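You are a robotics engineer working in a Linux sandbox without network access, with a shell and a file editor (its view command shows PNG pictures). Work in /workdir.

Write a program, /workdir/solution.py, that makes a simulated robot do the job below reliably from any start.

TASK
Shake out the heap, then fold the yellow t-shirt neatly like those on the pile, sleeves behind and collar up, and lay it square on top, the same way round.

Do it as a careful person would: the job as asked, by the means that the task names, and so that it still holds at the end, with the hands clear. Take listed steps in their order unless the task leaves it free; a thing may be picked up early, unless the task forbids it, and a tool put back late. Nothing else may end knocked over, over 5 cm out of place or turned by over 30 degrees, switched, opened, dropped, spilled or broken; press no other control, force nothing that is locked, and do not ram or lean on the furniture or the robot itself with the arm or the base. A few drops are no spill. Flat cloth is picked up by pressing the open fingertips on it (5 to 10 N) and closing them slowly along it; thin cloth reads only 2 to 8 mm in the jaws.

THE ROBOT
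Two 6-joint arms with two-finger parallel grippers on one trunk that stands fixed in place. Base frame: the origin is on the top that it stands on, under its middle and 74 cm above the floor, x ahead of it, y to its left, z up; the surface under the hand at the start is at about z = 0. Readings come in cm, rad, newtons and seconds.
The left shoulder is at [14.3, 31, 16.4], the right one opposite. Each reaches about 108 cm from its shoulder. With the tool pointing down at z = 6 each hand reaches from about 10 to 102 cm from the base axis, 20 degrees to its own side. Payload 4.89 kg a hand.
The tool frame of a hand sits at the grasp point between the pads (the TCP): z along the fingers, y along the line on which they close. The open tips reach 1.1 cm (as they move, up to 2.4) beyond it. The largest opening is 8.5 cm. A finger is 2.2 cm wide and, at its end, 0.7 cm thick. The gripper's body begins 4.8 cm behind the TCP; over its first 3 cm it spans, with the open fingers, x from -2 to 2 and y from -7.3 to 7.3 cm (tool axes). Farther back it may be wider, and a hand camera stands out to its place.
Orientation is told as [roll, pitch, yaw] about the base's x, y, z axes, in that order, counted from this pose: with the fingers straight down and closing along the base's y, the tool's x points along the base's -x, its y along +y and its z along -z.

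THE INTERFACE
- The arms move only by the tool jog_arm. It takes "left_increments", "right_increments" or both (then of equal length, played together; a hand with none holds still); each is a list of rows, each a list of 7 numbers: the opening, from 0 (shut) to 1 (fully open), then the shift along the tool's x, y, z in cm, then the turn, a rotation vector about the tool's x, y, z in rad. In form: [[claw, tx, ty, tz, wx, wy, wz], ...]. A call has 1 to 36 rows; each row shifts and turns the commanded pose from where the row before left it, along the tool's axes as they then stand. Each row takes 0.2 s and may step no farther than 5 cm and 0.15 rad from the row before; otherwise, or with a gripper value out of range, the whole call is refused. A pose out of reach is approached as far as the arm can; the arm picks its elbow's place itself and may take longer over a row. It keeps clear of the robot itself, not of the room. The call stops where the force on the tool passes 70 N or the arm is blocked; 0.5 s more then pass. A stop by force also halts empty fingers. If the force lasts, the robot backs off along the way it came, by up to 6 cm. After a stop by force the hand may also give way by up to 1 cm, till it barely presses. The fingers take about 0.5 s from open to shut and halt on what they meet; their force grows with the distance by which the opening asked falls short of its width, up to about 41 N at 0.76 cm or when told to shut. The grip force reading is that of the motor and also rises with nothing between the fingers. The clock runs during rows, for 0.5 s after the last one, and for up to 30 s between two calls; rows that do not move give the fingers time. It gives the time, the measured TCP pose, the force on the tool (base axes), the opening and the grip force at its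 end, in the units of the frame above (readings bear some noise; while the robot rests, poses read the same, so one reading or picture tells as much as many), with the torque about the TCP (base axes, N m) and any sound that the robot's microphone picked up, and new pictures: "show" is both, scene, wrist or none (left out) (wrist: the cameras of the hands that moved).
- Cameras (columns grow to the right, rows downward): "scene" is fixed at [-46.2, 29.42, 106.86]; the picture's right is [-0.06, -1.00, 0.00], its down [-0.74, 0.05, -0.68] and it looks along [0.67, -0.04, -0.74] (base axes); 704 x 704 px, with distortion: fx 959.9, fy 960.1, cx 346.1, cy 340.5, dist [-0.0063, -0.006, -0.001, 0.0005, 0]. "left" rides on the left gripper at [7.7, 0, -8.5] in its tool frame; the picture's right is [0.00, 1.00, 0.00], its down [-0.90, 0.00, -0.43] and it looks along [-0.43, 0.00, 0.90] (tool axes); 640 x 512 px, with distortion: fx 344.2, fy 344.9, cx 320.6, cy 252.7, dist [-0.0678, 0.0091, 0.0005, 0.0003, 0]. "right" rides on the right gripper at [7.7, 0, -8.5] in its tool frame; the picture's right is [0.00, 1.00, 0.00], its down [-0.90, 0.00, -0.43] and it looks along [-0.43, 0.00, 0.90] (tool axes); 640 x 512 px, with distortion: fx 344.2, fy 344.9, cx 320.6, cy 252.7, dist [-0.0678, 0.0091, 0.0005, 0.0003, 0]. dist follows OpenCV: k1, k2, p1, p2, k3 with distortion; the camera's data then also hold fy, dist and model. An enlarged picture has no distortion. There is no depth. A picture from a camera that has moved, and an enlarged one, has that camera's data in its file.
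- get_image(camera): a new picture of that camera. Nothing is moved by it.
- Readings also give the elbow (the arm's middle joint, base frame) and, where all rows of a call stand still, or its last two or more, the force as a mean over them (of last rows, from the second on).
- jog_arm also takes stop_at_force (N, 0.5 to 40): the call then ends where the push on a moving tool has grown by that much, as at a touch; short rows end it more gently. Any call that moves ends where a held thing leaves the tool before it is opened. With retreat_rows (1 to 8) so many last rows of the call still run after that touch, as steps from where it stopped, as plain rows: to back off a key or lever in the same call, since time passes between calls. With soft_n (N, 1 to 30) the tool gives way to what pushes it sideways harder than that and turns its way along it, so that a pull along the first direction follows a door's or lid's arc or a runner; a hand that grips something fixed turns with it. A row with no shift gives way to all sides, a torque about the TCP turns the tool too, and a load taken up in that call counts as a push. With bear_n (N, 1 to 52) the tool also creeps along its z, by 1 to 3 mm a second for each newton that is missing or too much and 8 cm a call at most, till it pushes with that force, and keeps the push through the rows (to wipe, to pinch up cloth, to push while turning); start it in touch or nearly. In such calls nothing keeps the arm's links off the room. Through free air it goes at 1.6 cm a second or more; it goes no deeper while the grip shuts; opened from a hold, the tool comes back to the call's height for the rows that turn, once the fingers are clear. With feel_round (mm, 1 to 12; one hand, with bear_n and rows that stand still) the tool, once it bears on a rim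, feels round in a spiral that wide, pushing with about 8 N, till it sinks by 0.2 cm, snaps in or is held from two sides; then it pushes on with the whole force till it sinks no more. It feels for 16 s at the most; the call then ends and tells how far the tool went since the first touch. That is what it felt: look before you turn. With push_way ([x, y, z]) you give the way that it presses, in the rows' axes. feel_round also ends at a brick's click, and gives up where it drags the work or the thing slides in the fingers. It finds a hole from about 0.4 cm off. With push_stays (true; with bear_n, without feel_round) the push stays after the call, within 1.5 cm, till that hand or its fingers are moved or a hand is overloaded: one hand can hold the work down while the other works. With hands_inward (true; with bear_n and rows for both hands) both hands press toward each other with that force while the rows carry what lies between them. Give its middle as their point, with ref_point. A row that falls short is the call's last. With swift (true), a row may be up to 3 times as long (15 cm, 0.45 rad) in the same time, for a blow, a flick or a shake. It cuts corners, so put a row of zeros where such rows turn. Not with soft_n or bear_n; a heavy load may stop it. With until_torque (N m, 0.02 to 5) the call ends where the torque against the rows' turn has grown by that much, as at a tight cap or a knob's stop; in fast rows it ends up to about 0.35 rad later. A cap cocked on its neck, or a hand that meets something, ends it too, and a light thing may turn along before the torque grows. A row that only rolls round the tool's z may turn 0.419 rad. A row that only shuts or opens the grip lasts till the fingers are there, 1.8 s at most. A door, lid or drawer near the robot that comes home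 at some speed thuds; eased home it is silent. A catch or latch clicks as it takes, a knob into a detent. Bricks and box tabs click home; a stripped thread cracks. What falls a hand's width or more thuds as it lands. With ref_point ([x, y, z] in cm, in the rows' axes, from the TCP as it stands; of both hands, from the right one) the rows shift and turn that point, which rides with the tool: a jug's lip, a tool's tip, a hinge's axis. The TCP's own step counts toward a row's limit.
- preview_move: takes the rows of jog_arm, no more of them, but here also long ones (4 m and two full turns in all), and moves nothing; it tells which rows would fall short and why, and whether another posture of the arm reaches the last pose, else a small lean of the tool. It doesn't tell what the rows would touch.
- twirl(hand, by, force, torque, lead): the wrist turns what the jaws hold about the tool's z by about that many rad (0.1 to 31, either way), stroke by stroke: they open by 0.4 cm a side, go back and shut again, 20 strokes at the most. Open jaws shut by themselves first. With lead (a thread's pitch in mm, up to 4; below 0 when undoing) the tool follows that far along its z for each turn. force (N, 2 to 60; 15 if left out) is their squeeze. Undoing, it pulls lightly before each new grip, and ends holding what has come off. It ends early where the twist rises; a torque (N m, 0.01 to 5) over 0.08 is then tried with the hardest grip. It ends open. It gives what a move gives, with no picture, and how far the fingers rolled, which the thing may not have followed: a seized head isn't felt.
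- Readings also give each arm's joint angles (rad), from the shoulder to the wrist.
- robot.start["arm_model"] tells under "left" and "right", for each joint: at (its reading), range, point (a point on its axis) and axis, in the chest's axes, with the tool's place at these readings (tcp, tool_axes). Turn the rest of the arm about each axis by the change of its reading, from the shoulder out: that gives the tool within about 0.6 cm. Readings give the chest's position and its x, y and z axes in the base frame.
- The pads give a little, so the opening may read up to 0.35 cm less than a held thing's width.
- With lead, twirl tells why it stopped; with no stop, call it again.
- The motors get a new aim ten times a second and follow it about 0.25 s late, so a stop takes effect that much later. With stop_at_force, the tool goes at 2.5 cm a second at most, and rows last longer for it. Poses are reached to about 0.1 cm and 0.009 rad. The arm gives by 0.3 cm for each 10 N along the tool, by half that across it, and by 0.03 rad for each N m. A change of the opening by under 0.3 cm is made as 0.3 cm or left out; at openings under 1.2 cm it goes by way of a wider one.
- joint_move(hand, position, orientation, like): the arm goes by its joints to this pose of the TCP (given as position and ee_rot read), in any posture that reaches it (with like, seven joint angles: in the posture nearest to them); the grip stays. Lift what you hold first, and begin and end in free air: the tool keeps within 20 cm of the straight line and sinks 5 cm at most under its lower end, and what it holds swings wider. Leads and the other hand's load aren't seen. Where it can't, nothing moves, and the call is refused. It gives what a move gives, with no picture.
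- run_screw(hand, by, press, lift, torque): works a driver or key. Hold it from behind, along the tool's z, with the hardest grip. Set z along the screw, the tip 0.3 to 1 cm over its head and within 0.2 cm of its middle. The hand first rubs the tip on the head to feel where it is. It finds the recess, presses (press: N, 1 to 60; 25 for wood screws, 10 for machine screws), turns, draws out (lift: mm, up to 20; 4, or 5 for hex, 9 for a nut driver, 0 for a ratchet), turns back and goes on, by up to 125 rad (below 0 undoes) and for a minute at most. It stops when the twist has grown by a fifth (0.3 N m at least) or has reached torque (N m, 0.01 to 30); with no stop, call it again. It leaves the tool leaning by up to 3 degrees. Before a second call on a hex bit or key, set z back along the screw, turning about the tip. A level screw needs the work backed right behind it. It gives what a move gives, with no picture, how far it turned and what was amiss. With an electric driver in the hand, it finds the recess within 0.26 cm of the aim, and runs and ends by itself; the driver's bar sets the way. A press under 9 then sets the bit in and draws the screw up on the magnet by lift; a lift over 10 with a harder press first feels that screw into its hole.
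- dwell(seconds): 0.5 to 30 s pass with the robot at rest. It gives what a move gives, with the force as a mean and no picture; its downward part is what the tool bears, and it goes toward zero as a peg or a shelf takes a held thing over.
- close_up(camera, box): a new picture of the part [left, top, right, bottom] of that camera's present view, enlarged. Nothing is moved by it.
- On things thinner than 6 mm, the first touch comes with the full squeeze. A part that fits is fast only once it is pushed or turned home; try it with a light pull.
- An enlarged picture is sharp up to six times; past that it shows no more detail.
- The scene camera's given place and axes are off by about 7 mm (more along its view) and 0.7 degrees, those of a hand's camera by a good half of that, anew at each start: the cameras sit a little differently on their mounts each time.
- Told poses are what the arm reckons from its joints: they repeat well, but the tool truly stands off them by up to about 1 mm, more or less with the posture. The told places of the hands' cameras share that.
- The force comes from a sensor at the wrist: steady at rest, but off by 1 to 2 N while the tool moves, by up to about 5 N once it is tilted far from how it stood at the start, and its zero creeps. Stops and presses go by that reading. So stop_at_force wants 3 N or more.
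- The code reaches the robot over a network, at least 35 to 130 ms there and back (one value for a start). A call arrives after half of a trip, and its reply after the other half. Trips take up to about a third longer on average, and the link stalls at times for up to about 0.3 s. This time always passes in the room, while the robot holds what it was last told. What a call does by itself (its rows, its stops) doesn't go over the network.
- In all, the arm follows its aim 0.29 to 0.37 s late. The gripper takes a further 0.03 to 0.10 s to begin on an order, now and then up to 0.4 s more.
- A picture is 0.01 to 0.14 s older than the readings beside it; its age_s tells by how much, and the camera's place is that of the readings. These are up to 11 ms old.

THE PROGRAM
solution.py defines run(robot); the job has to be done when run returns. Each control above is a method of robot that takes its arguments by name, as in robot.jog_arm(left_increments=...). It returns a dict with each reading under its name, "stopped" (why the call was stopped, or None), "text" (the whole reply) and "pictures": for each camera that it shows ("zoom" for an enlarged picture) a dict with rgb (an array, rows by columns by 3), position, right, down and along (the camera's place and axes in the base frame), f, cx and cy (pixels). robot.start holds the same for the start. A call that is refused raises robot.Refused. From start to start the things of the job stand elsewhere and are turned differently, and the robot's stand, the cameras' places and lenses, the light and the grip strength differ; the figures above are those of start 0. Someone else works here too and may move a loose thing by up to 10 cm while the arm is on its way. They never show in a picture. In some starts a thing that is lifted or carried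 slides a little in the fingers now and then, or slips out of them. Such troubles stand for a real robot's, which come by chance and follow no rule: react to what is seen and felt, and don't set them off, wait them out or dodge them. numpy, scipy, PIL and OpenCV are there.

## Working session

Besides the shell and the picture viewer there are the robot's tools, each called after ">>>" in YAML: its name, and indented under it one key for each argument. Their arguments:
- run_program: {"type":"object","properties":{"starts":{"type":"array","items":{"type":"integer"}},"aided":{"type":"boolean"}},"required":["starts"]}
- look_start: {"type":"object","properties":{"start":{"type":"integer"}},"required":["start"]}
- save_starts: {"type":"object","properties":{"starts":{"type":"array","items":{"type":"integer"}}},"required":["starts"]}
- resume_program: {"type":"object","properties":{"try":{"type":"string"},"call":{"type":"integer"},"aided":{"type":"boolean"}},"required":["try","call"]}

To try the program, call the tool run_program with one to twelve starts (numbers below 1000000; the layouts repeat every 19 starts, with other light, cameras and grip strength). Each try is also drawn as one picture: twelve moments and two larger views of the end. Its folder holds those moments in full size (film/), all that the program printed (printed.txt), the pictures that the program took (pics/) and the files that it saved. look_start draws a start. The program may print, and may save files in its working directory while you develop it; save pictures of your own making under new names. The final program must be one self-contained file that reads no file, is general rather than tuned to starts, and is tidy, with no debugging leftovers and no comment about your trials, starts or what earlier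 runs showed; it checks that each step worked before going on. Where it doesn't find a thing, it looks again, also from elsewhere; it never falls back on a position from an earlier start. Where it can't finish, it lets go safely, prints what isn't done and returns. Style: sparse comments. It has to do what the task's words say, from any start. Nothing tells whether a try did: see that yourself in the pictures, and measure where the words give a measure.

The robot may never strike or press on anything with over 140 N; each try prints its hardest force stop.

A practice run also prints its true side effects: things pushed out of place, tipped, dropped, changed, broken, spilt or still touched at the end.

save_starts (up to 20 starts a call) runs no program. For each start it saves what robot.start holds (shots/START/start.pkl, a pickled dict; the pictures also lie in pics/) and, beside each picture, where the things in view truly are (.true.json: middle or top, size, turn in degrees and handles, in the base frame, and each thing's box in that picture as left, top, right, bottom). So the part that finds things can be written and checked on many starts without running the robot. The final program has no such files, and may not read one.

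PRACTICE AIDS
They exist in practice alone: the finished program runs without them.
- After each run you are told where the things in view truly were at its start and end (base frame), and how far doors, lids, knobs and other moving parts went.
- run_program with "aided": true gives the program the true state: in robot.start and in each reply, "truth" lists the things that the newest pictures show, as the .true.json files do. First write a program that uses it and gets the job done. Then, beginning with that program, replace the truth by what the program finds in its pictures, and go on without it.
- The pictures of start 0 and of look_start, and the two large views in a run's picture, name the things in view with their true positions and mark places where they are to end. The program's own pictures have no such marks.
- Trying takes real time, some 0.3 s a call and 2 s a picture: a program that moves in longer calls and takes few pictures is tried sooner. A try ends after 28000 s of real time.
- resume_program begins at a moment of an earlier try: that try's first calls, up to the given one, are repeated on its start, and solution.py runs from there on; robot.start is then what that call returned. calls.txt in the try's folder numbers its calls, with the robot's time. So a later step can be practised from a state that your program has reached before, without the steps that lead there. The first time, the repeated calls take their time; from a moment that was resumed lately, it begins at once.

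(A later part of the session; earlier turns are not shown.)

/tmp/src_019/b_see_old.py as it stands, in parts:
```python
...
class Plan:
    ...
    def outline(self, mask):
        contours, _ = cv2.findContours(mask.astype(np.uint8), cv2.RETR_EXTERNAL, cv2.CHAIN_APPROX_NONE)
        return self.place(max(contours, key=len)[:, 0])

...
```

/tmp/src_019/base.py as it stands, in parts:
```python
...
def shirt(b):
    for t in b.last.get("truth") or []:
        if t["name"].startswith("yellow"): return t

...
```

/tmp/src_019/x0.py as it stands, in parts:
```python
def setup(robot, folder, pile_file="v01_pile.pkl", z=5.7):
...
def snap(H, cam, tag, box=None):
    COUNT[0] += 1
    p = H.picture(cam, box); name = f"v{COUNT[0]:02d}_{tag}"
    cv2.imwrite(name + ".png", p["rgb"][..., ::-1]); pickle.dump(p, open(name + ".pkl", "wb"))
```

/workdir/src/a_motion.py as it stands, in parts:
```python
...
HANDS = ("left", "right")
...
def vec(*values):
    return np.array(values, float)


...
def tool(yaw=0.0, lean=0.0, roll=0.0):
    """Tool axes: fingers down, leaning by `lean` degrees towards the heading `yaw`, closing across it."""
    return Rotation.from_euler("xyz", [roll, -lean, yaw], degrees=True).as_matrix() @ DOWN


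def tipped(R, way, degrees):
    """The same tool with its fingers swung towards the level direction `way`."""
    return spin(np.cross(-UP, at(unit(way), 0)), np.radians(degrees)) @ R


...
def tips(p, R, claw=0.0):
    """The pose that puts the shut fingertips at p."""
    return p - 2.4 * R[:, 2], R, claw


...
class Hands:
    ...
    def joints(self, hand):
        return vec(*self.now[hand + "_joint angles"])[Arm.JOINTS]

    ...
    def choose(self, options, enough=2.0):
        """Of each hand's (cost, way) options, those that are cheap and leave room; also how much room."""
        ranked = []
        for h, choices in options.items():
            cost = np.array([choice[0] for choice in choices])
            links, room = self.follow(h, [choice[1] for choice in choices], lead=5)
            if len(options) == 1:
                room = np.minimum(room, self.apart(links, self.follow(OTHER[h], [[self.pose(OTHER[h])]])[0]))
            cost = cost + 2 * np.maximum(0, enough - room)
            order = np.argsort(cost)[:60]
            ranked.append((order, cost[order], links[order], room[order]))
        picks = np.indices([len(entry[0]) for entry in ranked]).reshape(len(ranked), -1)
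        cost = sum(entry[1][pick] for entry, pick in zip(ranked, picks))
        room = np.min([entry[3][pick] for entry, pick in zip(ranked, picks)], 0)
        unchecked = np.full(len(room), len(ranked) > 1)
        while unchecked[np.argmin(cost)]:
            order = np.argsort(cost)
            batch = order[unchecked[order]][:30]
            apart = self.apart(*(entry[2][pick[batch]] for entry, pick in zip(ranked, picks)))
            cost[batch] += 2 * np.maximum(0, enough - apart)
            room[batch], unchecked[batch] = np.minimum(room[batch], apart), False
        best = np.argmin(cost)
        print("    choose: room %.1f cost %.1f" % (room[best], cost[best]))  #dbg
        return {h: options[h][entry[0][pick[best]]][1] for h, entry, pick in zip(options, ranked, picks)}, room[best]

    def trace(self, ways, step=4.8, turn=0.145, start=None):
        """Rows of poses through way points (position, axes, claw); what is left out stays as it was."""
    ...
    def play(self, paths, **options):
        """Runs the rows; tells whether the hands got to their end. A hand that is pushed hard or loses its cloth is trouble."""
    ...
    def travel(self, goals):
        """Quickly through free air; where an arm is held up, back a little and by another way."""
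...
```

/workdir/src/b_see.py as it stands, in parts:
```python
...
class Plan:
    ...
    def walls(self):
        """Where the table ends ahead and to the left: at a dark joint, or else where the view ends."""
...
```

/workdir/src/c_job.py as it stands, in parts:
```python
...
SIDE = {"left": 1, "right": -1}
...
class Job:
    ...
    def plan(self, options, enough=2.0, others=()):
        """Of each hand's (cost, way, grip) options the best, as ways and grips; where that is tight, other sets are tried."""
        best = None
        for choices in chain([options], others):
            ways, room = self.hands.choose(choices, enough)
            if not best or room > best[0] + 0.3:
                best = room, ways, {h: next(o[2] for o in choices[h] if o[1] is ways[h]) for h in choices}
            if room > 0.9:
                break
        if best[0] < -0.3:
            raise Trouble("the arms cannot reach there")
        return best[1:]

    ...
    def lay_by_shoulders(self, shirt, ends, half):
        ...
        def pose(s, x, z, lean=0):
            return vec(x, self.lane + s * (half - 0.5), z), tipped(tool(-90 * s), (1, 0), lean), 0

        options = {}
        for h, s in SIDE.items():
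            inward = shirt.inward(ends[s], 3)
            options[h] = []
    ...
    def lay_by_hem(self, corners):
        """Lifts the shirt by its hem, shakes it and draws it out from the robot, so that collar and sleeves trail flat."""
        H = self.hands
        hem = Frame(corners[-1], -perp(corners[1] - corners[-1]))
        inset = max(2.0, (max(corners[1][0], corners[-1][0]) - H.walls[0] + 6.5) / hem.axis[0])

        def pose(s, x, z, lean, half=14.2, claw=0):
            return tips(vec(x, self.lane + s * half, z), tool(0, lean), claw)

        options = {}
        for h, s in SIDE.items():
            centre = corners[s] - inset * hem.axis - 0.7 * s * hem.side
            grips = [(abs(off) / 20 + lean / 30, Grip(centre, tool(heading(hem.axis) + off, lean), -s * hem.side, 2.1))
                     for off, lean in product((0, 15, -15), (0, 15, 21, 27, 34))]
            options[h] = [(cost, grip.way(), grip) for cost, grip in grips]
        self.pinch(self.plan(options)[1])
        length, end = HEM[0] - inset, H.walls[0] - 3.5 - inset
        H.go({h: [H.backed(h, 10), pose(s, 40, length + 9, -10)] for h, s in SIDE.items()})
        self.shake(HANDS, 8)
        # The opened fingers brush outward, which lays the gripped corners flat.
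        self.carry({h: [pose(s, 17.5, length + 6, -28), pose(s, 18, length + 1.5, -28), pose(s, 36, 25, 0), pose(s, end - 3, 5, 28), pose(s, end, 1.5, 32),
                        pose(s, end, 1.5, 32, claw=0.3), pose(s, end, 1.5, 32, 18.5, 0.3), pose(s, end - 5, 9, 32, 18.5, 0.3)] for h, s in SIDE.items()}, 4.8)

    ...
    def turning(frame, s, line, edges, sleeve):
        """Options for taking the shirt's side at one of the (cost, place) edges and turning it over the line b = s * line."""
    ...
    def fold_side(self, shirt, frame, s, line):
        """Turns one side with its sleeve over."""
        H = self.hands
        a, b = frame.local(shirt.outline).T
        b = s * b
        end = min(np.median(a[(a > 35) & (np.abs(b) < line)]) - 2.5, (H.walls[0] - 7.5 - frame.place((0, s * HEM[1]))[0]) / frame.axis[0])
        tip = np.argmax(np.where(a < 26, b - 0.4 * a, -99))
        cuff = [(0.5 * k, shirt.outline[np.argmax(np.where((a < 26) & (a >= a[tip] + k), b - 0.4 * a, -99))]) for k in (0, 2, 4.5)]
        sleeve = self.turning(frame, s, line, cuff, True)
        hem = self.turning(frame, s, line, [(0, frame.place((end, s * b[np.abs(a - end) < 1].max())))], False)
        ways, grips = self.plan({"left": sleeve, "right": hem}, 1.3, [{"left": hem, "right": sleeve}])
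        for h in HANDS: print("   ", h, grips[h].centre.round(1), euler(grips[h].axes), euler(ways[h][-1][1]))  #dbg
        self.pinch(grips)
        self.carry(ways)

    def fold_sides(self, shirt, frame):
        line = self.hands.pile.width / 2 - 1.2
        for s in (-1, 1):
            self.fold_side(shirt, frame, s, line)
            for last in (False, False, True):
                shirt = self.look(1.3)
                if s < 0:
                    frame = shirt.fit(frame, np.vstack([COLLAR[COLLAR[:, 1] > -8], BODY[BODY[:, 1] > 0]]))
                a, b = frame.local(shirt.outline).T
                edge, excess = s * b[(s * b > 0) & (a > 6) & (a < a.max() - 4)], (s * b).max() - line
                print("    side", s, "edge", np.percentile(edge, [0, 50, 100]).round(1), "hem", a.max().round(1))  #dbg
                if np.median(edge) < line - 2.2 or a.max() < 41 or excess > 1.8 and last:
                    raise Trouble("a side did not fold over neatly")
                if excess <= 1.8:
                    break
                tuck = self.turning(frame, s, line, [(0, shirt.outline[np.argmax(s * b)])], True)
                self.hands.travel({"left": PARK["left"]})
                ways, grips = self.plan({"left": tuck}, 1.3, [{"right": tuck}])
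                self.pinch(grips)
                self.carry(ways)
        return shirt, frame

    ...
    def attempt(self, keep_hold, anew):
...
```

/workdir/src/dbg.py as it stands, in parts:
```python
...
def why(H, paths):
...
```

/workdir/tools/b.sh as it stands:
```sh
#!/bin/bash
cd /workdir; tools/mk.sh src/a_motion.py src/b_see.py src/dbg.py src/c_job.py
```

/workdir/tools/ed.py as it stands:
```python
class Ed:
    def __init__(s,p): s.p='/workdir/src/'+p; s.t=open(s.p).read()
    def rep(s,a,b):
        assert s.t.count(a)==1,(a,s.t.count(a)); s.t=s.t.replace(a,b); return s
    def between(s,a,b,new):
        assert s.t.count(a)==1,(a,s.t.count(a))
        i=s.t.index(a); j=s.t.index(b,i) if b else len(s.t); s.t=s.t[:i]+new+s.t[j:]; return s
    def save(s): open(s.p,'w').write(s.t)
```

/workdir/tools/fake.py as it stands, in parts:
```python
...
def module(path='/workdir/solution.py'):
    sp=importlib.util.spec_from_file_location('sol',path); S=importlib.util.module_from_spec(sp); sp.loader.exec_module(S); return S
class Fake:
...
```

```bash
cd /workdir; cat > /tmp/t10.py <<'E'
import sys; sys.path.insert(0,'/workdir/tools')
from fake import *
S=module()
for lane in (18.5,26):
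  for yaw in (0,20,40):
    F=Fake(S,7); J=S.Job(F); H=J.hands; H.walls=S.vec(64.3,75.4)
    def pose(s,x,z,lean): return S.tips(S.vec(x,lane+14.2*s,z),S.tipped(S.tool(0),(1,0),lean) if not yaw else S.tipped(S.tool(-s*yaw),(1,0),lean))
    H.travel({h:pose(s,40,54,-10) for h,s in S.SIDE.items()})
    for x,z,l in ((17.5,51,-28),(18,46.5,-28),(36,25,0),(56,5,28),(58.8,1.5,32)):
        paths=H.trace({h:[pose(s,x,z,l)] for h,s in S.SIDE.items()})
        print(lane,yaw,x,S.why(H,paths)); H.play(paths); print('     ',H.joints('right').round(2),H.joints('left').round(2))
print(H.arms['right'].limits)
E
python3 /tmp/t10.py 2>&1 | head -64
```

```text
18.5 0 17.5 (5.5, 'left', 'ownfore', 'cam', 4)
      [0.83 0.16 0.88 0.71 1.22 0.77] [-0.17 -0.43  1.34  0.43  1.65 -0.16]
18.5 0 18 (6.2, 'left', 'ownfore', 'cam', 0)
      [0.83 0.12 1.07 0.84 1.22 0.76] [-0.17 -0.48  1.5   0.54  1.65 -0.15]
18.5 0 36 (7.5, 'left', 'ownfore', 'cam', 0)
      [0.75 0.12 1.63 1.75 1.57 0.75] [-0.14 -0.51  2.13  1.62  1.57 -0.14]
18.5 0 56 (3.4, 'left', 'rail', 'box', 5)
      [0.66 0.54 1.84 2.78 1.86 0.6 ] [-0.11  0.2   2.44  3.12  1.52 -0.1 ]
18.5 0 58.8 (1.6, 'right', 'rail', 'box', 0)
      [0.65 0.65 1.83 2.93 1.9  0.57] [-0.11  0.39  2.42  3.36  1.51 -0.09]
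18.5 20 17.5 (3.5, 'left', 'ownfore', 'cam', 4)
      [0.83 0.16 0.88 0.71 1.22 0.42] [-0.17 -0.43  1.34  0.43  1.65 -0.5 ]
18.5 20 18 (4.4, 'left', 'ownfore', 'cam', 0)
      [0.83 0.12 1.07 0.84 1.22 0.41] [-0.17 -0.48  1.5   0.54  1.65 -0.5 ]
18.5 20 36 (5.9, 'left', 'ownfore', 'cam', 0)
      [0.75 0.12 1.63 1.75 1.57 0.4 ] [-0.14 -0.51  2.13  1.62  1.57 -0.49]
18.5 20 56 (3.7, 'right', 'rail', 'box', 5)
      [0.66 0.54 1.84 2.78 1.86 0.25] [-0.11  0.2   2.44  3.12  1.52 -0.45]
18.5 20 58.8 (1.8, 'right', 'rail', 'box', 0)
      [0.65 0.65 1.83 2.93 1.9  0.22] [-0.11  0.39  2.42  3.36  1.51 -0.44]
18.5 40 17.5 (3.5, 'left', 'ownfore', 'cam', 4)
      [0.83 0.16 0.88 0.71 1.22 0.07] [-0.17 -0.43  1.34  0.43  1.65 -0.85]
18.5 40 18 (4.5, 'left', 'ownfore', 'cam', 0)
      [0.83 0.12 1.07 0.84 1.22 0.07] [-0.17 -0.48  1.5   0.54  1.65 -0.85]
18.5 40 36 (5.9, 'left', 'ownfore', 'cam', 0)
      [0.75 0.12 1.63 1.75 1.57 0.05] [-0.14 -0.51  2.13  1.62  1.57 -0.84]
18.5 40 56 (4.1, 'right', 'rail', 'palm', 5)
      [ 0.66  0.54  1.84  2.78  1.86 -0.09] [-0.11  0.2   2.44  3.12  1.52 -0.8 ]
18.5 40 58.8 (2.2, 'right', 'rail', 'palm', 0)
      [ 0.65  0.65  1.83  2.93  1.9  -0.12] [-0.11  0.39  2.42  3.36  1.51 -0.79]
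  tight travel -57.9 (-57.9, 'right', 'joint/reach', 0)
Traceback (most recent call last):
  File "/tmp/t10.py", line 8, in <module>
    H.travel({h:pose(s,40,54,-10) for h,s in S.SIDE.items()})
    ~~~~~~~~^^^^^^^^^^^^^^^^^^^^^^^^^^^^^^^^^^^^^^^^^^^^^^^^^
  File "/workdir/solution.py", line 351, in travel
    for leg in self.route(goals):
               ~~~~~~~~~~^^^^^^^
  File "/workdir/solution.py", line 345, in route
    raise Trouble("no clear way for the arms")
sol.Trouble: no clear way for the arms
```

```bash
cd /workdir; cat > /tmp/p2.py <<'E'
import sys; sys.path.insert(0,'/workdir/tools')
from ed import Ed
e=Ed('a_motion.py')
e.rep('''            cost = cost + 2 * np.maximum(0, enough - room)
''','''            cost = cost + penalty(room)
''')
e.rep("cost[batch] += 2 * np.maximum(0, enough - apart)","cost[batch] += penalty(apart)")
e.rep('''        ranked = []
''','''        def penalty(room):
            return 2 * np.maximum(0, enough - room) + 6 * np.maximum(0, 0.6 - room)

        ranked = []
''')
e.save()
e=Ed('c_job.py')
e.rep("            if room > 0.9:\n","            if room > 0.3:\n")
e.rep("tipped(tool(-90 * s), (1, 0), lean), 0\n\n        options = {}\n        for h, s in SIDE.items():\n            inward","tipped(tool(-90 * s, 0.4 * z), (1, 0), lean), 0\n\n        options = {}\n        for h, s in SIDE.items():\n            inward")
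e.rep("return tips(vec(x, self.lane + s * half, z), tool(0, lean), claw)","return tips(vec(x, self.lane + s * half, z), tipped(tool(0, lean), (0, -s), 0.5 * z), claw)")
e.rep("pose(s, 40, length + 9, -10)","pose(s, 36, length + 8, -10)")
e.rep('''[{"left": hem, "right": sleeve}])
        for h in HANDS:''','''[{"left": hem, "right": sleeve}, {"left": sleeve}])
        for h in ways:''')
e.rep('''                tuck = self.turning(frame, s, line, [(0, shirt.outline[np.argmax(s * b)])], True)
''','''                tuck = self.turning(frame, s, line, [(0, shirt.outline[np.argmax(s * b * (shirt.outline[:, 0] < self.hands.walls[0] - 7.5))])], True)
''')
e.save()
E
python3 /tmp/p2.py; tools/b.sh; (python3 tools/dry.py -q 0 1 2 3 4 6 > /tmp/d1.txt &  python3 tools/dry.py -q 7 8 12 14 18 > /tmp/d2.txt; wait); cat /tmp/d1.txt /tmp/d2.txt | grep -v "walls\|pile \[\|The yellow" | cut -c1-170
```

```text
===== 0
@98 fold_side   tight 1.0 (1.0, 'right', 'rail', 'box', 9)
@110 fold_side     choose: room 0.7 cost 3.6
@156 check_stack lane 26.0 time 160 cpu 10
===== 1
@95 fold_side     choose: room 0.7 cost 4.3
@95 fold_side   tight 0.7 (0.7, 'left', 'joint/reach', 0)
@153 check_stack lane 23.8 time 156 cpu 9
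===== 2
@110 fold_side     choose: room 0.7 cost 3.6
@157 check_stack lane 26.0 time 160 cpu 10
===== 3
@97 fold_side     choose: room 0.8 cost 4.2
@97 fold_side   tight 0.8 (0.8, 'left', 'joint/reach', 0)
@156 check_stack lane 23.7 time 159 cpu 9
===== 4
@109 fold_side     choose: room 0.7 cost 3.6
@109 fold_side   tight 1.0 (1.0, 'left', 'own', 'cam', 2)
@109 fold_side   tight 0.9 (0.9, 'left', 'own', 'cam', 0)
@154 check_stack lane 19.3 time 158 cpu 9
===== 6
@153 check_stack lane 25.7 time 156 cpu 8
===== 7
@76 lay_by_hem   tight -3.0 (-3.0, 'left', 'joint/reach', 0)
@76 lay_by_hem Trying again: no clear way for the arms
@85 fold_side     choose: room 0.4 cost 5.7
@85 fold_side   tight 0.4 (0.5, 'left', 'joint/reach', 0)
@85 fold_side Traceback (most recent call last):
@85 fold_side   File "/workdir/tools/dry.py", line 53, in one
@85 fold_side   File "/workdir/solution.py", line 1309, in run
@85 fold_side   File "/workdir/solution.py", line 1300, in attempt
@85 fold_side   File "/workdir/solution.py", line 1179, in fold_sides
@85 fold_side   File "/workdir/tools/dry.py", line 49, in g
@85 fold_side   File "/workdir/tools/dry.py", line 41, in fold_side
@85 fold_side KeyError: 'ab'
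@85 fold_side lane None time 98 cpu 6
===== 8
@97 fold_side     choose: room 0.9 cost 4.0
@97 fold_side   tight 0.9 (0.9, 'left', 'joint/reach', 0)
@155 check_stack lane 23.2 time 159 cpu 9
===== 12
@75 lay_by_hem   tight -5.1 (-5.0, 'left', 'joint/reach', 0)
@75 lay_by_hem Trying again: no clear way for the arms
@85 fold_side     choose: room 0.4 cost 6.9
@85 fold_side   tight travel 0.5 (0.5, 'arms', 'w3-w2', 10)
@85 fold_side   tight 0.9 (0.9, 'arms', 'w3-w2', 0)
@85 fold_side Traceback (most recent call last):
@85 fold_side   File "/workdir/tools/dry.py", line 53, in one
@85 fold_side   File "/workdir/solution.py", line 1309, in run
@85 fold_side   File "/workdir/solution.py", line 1300, in attempt
@85 fold_side   File "/workdir/solution.py", line 1179, in fold_sides
@85 fold_side   File "/workdir/tools/dry.py", line 49, in g
@85 fold_side   File "/workdir/tools/dry.py", line 41, in fold_side
@85 fold_side KeyError: 'ab'
@85 fold_side lane None time 97 cpu 6
===== 14
@57 lay_by_shoulders   tight 0.9 (0.9, 'left', 'wall', 'w1', 2)
@76 lay_by_hem   tight -6.6 (-6.6, 'left', 'joint/reach', 0)
@76 lay_by_hem Trying again: no clear way for the arms
@85 fold_side     choose: room 0.5 cost 6.4
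@85 fold_side   tight travel 0.3 (0.3, 'arms', 'w3-w2', 4)
@85 fold_side   tight 0.9 (0.9, 'arms', 'w3-w2', 0)
@85 fold_side Traceback (most recent call last):
@85 fold_side   File "/workdir/tools/dry.py", line 53, in one
@85 fold_side   File "/workdir/solution.py", line 1309, in run
@85 fold_side   File "/workdir/solution.py", line 1300, in attempt
@85 fold_side   File "/workdir/solution.py", line 1179, in fold_sides
@85 fold_side   File "/workdir/tools/dry.py", line 49, in g
@85 fold_side   File "/workdir/tools/dry.py", line 41, in fold_side
@85 fold_side KeyError: 'ab'
@85 fold_side lane None time 96 cpu 5
===== 18
@56 lay_by_shoulders   tight 0.8 (0.8, 'left', 'wall', 'w1', 11)
@56 lay_by_shoulders   tight -1.9 (-1.8, 'left', 'joint/reach', 0)
@56 lay_by_shoulders Trying again: no clear way for the arms
@56 lay_by_shoulders   tight -3.1 (-3.0, 'left', 'joint/reach', 0)
@70 lay_by_shoulders   tight 0.8 (0.8, 'left', 'wall', 'w1', 11)
@70 lay_by_shoulders   tight -1.9 (-1.8, 'left', 'joint/reach', 0)
@70 lay_by_shoulders Trying again: no clear way for the arms
@70 lay_by_shoulders   tight -3.1 (-3.0, 'left', 'joint/reach', 0)
@84 lay_by_shoulders   tight 0.8 (0.8, 'left', 'wall', 'w1', 11)
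@84 lay_by_shoulders   tight -1.9 (-1.8, 'left', 'joint/reach', 0)
@84 lay_by_shoulders Trying again: no clear way for the arms
@84 lay_by_shoulders   tight -3.1 (-3.0, 'left', 'joint/reach', 0)
@98 lay_by_shoulders   tight 0.8 (0.8, 'left', 'wall', 'w1', 11)
@98 lay_by_shoulders   tight -1.9 (-1.8, 'left', 'joint/reach', 0)
@98 lay_by_shoulders Trying again: no clear way for the arms
@98 lay_by_shoulders   tight -3.1 (-3.0, 'left', 'joint/reach', 0)
@112 lay_by_shoulders   tight 0.8 (0.8, 'left', 'wall', 'w1', 11)
@112 lay_by_shoulders   tight -1.9 (-1.8, 'left', 'joint/reach', 0)
@112 lay_by_shoulders Trying again: no clear way for the arms
@112 lay_by_shoulders   tight -3.1 (-3.0, 'left', 'joint/reach', 0)
@126 lay_by_shoulders   tight 0.8 (0.8, 'left', 'wall', 'w1', 11)
@126 lay_by_shoulders   tight -1.9 (-1.8, 'left', 'joint/reach', 0)
@126 lay_by_shoulders Trying again: no clear way for the arms
@126 lay_by_shoulders   tight -3.1 (-3.0, 'left', 'joint/reach', 0)
@140 lay_by_shoulders   tight 0.8 (0.8, 'left', 'wall', 'w1', 11)
@140 lay_by_shoulders   tight -1.9 (-1.8, 'left', 'joint/reach', 0)
@140 lay_by_shoulders Trying again: no clear way for the arms
@140 lay_by_shoulders   tight -3.1 (-3.0, 'left', 'joint/reach', 0)
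@154 lay_by_shoulders   tight 0.8 (0.8, 'left', 'wall', 'w1', 11)
@154 lay_by_shoulders   tight -1.9 (-1.8, 'left', 'joint/reach', 0)
@154 lay_by_shoulders Trying again: no clear way for the arms
@154 lay_by_shoulders Not done: the shirt is not folded on the pile, because no clear way for the arms
@154 lay_by_shoulders   tight -3.1 (-3.0, 'left', 'joint/reach', 0)
@154 lay_by_shoulders lane None time 167 cpu 9
```

```bash
cd /workdir; cat > /tmp/p3.py <<'E'
import sys; sys.path.insert(0,'/workdir/tools')
from ed import Ed
e=Ed('c_job.py')
e.rep("tool(-90 * s, 0.4 * z)","tool(-90 * s, 0.4 * z * (s < 0))")
e.rep("(0, -s), 0.5 * z), claw)","(0, 1), 0.5 * z * (s < 0)), claw)")
e.save()
E
python3 /tmp/p3.py; tools/b.sh; (python3 tools/dry.py -q 0 1 2 3 4 5 6 7 8 9 > /tmp/d1.txt &  python3 tools/dry.py -q 10 11 12 13 14 15 16 17 18 > /tmp/d2.txt; wait); cat /tmp/d1.txt /tmp/d2.txt | grep -v "walls\|pile \[\|The yellow\|room 0.[789]\|tight 0.[789]\|tight 1.0" | cut -c1-170
```

```text
===== 0
@156 check_stack lane 26.0 time 160 cpu 8
===== 1
@153 check_stack lane 23.8 time 156 cpu 7
===== 2
@157 check_stack lane 26.0 time 160 cpu 8
===== 3
@156 check_stack lane 23.7 time 159 cpu 9
===== 4
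@154 check_stack lane 19.3 time 158 cpu 9
===== 5
@154 check_stack lane 18.5 time 157 cpu 10
===== 6
@153 check_stack lane 25.7 time 156 cpu 8
===== 7
@152 check_stack lane 18.5 time 155 cpu 8
===== 8
@155 check_stack lane 23.2 time 159 cpu 9
===== 9
@153 check_stack lane 18.5 time 156 cpu 8
===== 10
@152 check_stack lane 18.5 time 156 cpu 10
===== 11
@152 check_stack lane 18.5 time 156 cpu 10
===== 12
@151 check_stack lane 19.3 time 155 cpu 10
===== 13
@152 check_stack lane 18.5 time 156 cpu 8
===== 14
@152 check_stack lane 20.0 time 156 cpu 9
===== 15
@154 check_stack lane 18.5 time 158 cpu 11
===== 16
@155 check_stack lane 18.7 time 158 cpu 10
===== 17
@152 check_stack lane 18.5 time 156 cpu 8
===== 18
@75 lay_by_hem   tight -0.0 (0.0, 'left', 'joint/reach', 0)
@107 fold_side     choose: room 0.6 cost 3.7
@152 check_stack lane 21.5 time 157 cpu 10
```

```bash
cd /workdir; cat > src/x2.py <<'E'

def run(robot):
    job, H = setup(robot, "019_start7")
    old = H.go
    def go(ways, step=4.8):
        if step == 3 and any(H.claw[h] == 0 and w[0][2] == 0.3 for h, w in ways.items() if len(w[0]) > 2):
            for h in ways: snap(H, h, "held")
        old(ways, step)
    H.go = go
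    try:
        job.attempt(False, True)
    except Trouble as t:
        print("TROUBLE", t)
E
tools/mk.sh src/a_motion.py src/b_see.py src/dbg.py src/c_job.py src/x0.py src/x2.py
```

```text
(no output)
```

>>> resume_program:
  try: "019_start7"
  call: 47
  aided: true

```text
start 7: the program ran to its end; ended at 199 s after 57 calls; force stops 0; side effects: none; picture: runs/021_start7/film.png
truly, at the start (base frame, cm): yellow t-shirt middle [28.8, 20.2, 3.5], its own corners (two of the hem, then the upper outer ends) [[20.9, 22.0, 0.2], [28.7, 22.5, 0.1], [28.6, 10.1, 0.1], [24.1, 28.4, 0.3]], the middle of its top edge [36.9, 13.4, 0.2], 17% lying open
truly, at the end (base frame, cm): yellow t-shirt middle [13.9, -22.1, 7.4], its own corners (two of the hem, then the upper outer ends) [[24.7, -13.2, 6.7], [23.7, -33.1, 6.4], [15.2, -28.6, 7.8], [18.8, -23.4, 7.3]], the middle of its top edge [27.2, -24.7, 6.1], 32% lying open; folded grey t-shirt middle [15.8, -22.2, 1.0], turned -98.0 degrees
.35 r[56.9, 4.5, 2.7] F[-0.2, -0.5, 8.7] w0.33
[293|132] carried l[24.5, 15.2, 4.3] F[0.1, 0.3, 0.0] w0.35 r[55.9, 15.3, 3.1] F[-0.5, -0.2, 1.1] w0.33
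  v07_look area 1193
    truth H [[61.4, 36.0, 0.5], [60.9, 17.0, 2.8]] S [[28.4, 16.3, 3.2], [23.6, 37.6, 3.0]] N [15.1, 17.9, 0.2] open 0.7 top 4.3
    side -1 edge [7.8 9.3 9.5] hem 48.1
    choose: room 1.2 cost 3.7
    left [25.5 37.3] [ 0. 15.  1.] [36. 12. 10.]
    right [57.2 34.9] [  0. -27.  21.] [ 40. -33.   1.]
[384|148] pinched l[25.8, 35.2, 3.0] F[0.0, 1.8, 9.0] w0.48 r[56.8, 32.9, 2.8] F[1.1, 3.0, 10.5] w0.33
[426|151] carried l[26.6, 18.4, 4.8] F[-1.3, 1.2, 0.3] w0.44 r[56.4, 22.0, 3.3] F[0.3, 0.6, 0.2] w0.33
  v10_look area 862
    truth H [[61.1, 22.6, 1.9], [60.9, 17.7, 2.4]] S [[28.4, 14.3, 2.7], [24.1, 17.0, 3.4]] N [15.1, 17.9, 0.2] open 0.51 top 4.2
    side 1 edge [ 8.7  9.7 10.3] hem 48.3
    choose: room 2.0 cost 4.1
    choose: room 1.7 cost 1.6
[481|162] pinched l[57.4, 26.0, 2.9] F[-2.5, 2.1, 8.0] w0.24 r[58.8, 12.9, 2.8] F[-1.7, -1.7, 9.2] w0.35
[517|167] carried l[25.2, 25.1, 6.6] F[0.4, 0.2, 0.4] w0.24 r[25.1, 11.0, 6.3] F[0.7, 0.2, -0.1] w0.35
  v13_look area 414
    truth H [[27.7, 22.6, 4.6], [25.7, 17.8, 5.3]] S [[27.5, 13.8, 1.3], [23.7, 17.0, 2.5]] N [15.4, 17.8, 0.2] open 0.26 top 5.9
    packet a [ 0.9 23.1] b [-9.3  9.8] hem-nose [np.float64(23.9), np.float64(24.7)] inset 3.8253045027227444
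    choose: room 3.8 cost 0.0
  v14_pile area 434
    truth H [[27.7, 22.6, 4.6], [25.7, 17.8, 5.3]] S [[27.5, 13.8, 1.3], [23.7, 17.0, 2.5]] N [15.4, 17.8, 0.2] open 0.26 top 5.9
pile [ 14.7 -21.7] -7.5 [23.6 21.2  6.4]
    choose: room 2.6 cost 2.3
    place [array([-18.,  -2., -97.]), array([-49.,  10.,  78.])]
[619|182] pinched l[35.2, 25.9, 3.5] F[2.2, -0.8, 8.6] w0.48 r[35.3, 11.5, 3.4] F[3.4, -0.5, 9.6] w0.68
    truth H [[29.1, -16.2, 5.3], [26.7, -30.7, 5.6]] S [[28.9, -29.9, 15.6], [28.6, -25.6, 11.5]] N [30.4, -25.8, 3.3] open 0.09 top 29.1 box [[23.3, -33.1, 6.6], [29.2, -34.8, 12.0], [33.3, -14.6, 19.1], [26.4, -13.4, 6.6]]
[748|192] carried l[6.8, -12.9, 12.0] F[0.4, -1.8, 0.2] w0.48 r[2.5, -26.9, 11.1] F[0.3, 1.6, -0.3] w0.59
    choose: room 3.0 cost 1.5
  v17_end area 532
    truth H [[24.7, -13.2, 6.7], [23.7, -33.1, 6.4]] S [[15.2, -28.6, 7.8], [18.8, -23.4, 7.3]] N [27.2, -24.7, 6.1] open 0.32 top 10.1 box [[1.6, -30.4, 9.2], [24.4, -34.6, 6.7], [24.3, -10.2, 6.9], [4.1, -10.5, 8.1]]
    edges off (rear, right / front, left) [[-0.3, -0.8], [1.3, 1.3]] fill 0.91
```

```bash
cd /workdir && ls runs/021_start7 && cat runs/021_start7/printed.txt | head -150
```

```text
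calls.txt
film
film.png
pics
printed.txt
solution.py
v01_look.pkl
v01_look.png
v02_held.pkl
v02_held.png
v03_held.pkl
v03_held.png
v04_look.pkl
v04_look.png
v05_held.pkl
v05_held.png
v06_held.pkl
v06_held.png
v07_look.pkl
v07_look.png
v08_held.pkl
v08_held.png
v09_held.pkl
v09_held.png
v10_look.pkl
v10_look.png
v11_held.pkl
v11_held.png
v12_held.pkl
v12_held.png
v13_look.pkl
v13_look.png
v14_pile.pkl
v14_pile.png
v15_held.pkl
v15_held.png
v16_held.pkl
v16_held.png
v17_end.pkl
v17_end.png
lane 18.5 pile [ 14.65385563 -21.77516058]
  v01_look area 1364
    truth H [[52.3, 36.4, 0.6], [57.7, 3.8, 1.2]] S [[24.5, -2.1, 0.1], [17.4, 36.5, 2.3]] N [13.9, 18.4, 0.2] open 0.77 top 4.8
    truth blue [15.0, -21.4, 5.2] -7.0
    neck fits [0.35, 0.54, 0.9]
    choose: room 2.4 cost 0.7
[55|107] pinched l[51.7, 33.2, 2.6] F[-0.3, 0.8, 8.7] w0.33 r[55.0, 7.0, 2.8] F[0.9, -2.0, 9.4] w0.33
[184|116] carried l[57.7, 32.8, 3.6] F[-0.8, -0.4, -0.9] w0.35 r[57.9, 4.1, 3.4] F[-0.4, 1.4, -0.3] w0.33
  v04_look area 1572
    truth H [[61.4, 36.0, 0.4], [62.0, 1.8, 0.4]] S [[29.4, 0.6, 0.1], [23.6, 37.7, 3.0]] N [15.1, 17.9, 0.2] open 0.88 top 3.6
    neck fits [0.43, 0.82, 0.87]
    flat? sides 0.29 hem [46.7 47.3] sleeves -19.6 20.8 [14.6 17.6] 1.7
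    choose: room 1.1 cost 3.0
    left [25.  -0.3] [0. 0. 2.] [0. 0. 2.]
    right [57.1  2.5] [  0. -21.  22.] [-33.  -6.  30.]
[258|129] pinched l[24.9, 1.6, 2.6] F[0.8, -2.4, 7.0] w0.35 r[56.9, 4.5, 2.7] F[-0.2, -0.5, 8.7] w0.33
[293|132] carried l[24.5, 15.2, 4.3] F[0.1, 0.3, 0.0] w0.35 r[55.9, 15.3, 3.1] F[-0.5, -0.2, 1.1] w0.33
  v07_look area 1193
    truth H [[61.4, 36.0, 0.5], [60.9, 17.0, 2.8]] S [[28.4, 16.3, 3.2], [23.6, 37.6, 3.0]] N [15.1, 17.9, 0.2] open 0.7 top 4.3
    side -1 edge [7.8 9.3 9.5] hem 48.1
    choose: room 1.2 cost 3.7
    left [25.5 37.3] [ 0. 15.  1.] [36. 12. 10.]
    right [57.2 34.9] [  0. -27.  21.] [ 40. -33.   1.]
[384|148] pinched l[25.8, 35.2, 3.0] F[0.0, 1.8, 9.0] w0.48 r[56.8, 32.9, 2.8] F[1.1, 3.0, 10.5] w0.33
[426|151] carried l[26.6, 18.4, 4.8] F[-1.3, 1.2, 0.3] w0.44 r[56.4, 22.0, 3.3] F[0.3, 0.6, 0.2] w0.33
  v10_look area 862
    truth H [[61.1, 22.6, 1.9], [60.9, 17.7, 2.4]] S [[28.4, 14.3, 2.7], [24.1, 17.0, 3.4]] N [15.1, 17.9, 0.2] open 0.51 top 4.2
    side 1 edge [ 8.7  9.7 10.3] hem 48.3
    choose: room 2.0 cost 4.1
    choose: room 1.7 cost 1.6
[481|162] pinched l[57.4, 26.0, 2.9] F[-2.5, 2.1, 8.0] w0.24 r[58.8, 12.9, 2.8] F[-1.7, -1.7, 9.2] w0.35
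[517|167] carried l[25.2, 25.1, 6.6] F[0.4, 0.2, 0.4] w0.24 r[25.1, 11.0, 6.3] F[0.7, 0.2, -0.1] w0.35
  v13_look area 414
    truth H [[27.7, 22.6, 4.6], [25.7, 17.8, 5.3]] S [[27.5, 13.8, 1.3], [23.7, 17.0, 2.5]] N [15.4, 17.8, 0.2] open 0.26 top 5.9
    packet a [ 0.9 23.1] b [-9.3  9.8] hem-nose [np.float64(23.9), np.float64(24.7)] inset 3.8253045027227444
    choose: room 3.8 cost 0.0
  v14_pile area 434
    truth H [[27.7, 22.6, 4.6], [25.7, 17.8, 5.3]] S [[27.5, 13.8, 1.3], [23.7, 17.0, 2.5]] N [15.4, 17.8, 0.2] open 0.26 top 5.9
pile [ 14.7 -21.7] -7.5 [23.6 21.2  6.4]
    choose: room 2.6 cost 2.3
    place [array([-18.,  -2., -97.]), array([-49.,  10.,  78.])]
[619|182] pinched l[35.2, 25.9, 3.5] F[2.2, -0.8, 8.6] w0.48 r[35.3, 11.5, 3.4] F[3.4, -0.5, 9.6] w0.68
    truth H [[29.1, -16.2, 5.3], [26.7, -30.7, 5.6]] S [[28.9, -29.9, 15.6], [28.6, -25.6, 11.5]] N [30.4, -25.8, 3.3] open 0.09 top 29.1 box [[23.3, -33.1, 6.6], [29.2, -34.8, 12.0], [33.3, -14.6, 19.1], [26.4, -13.4, 6.6]]
[748|192] carried l[6.8, -12.9, 12.0] F[0.4, -1.8, 0.2] w0.48 r[2.5, -26.9, 11.1] F[0.3, 1.6, -0.3] w0.59
    choose: room 3.0 cost 1.5
  v17_end area 532
    truth H [[24.7, -13.2, 6.7], [23.7, -33.1, 6.4]] S [[15.2, -28.6, 7.8], [18.8, -23.4, 7.3]] N [27.2, -24.7, 6.1] open 0.32 top 10.1 box [[1.6, -30.4, 9.2], [24.4, -34.6, 6.7], [24.3, -10.2, 6.9], [4.1, -10.5, 8.1]]
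    edges off (rear, right / front, left) [[-0.3, -0.8], [1.3, 1.3]] fill 0.91
```

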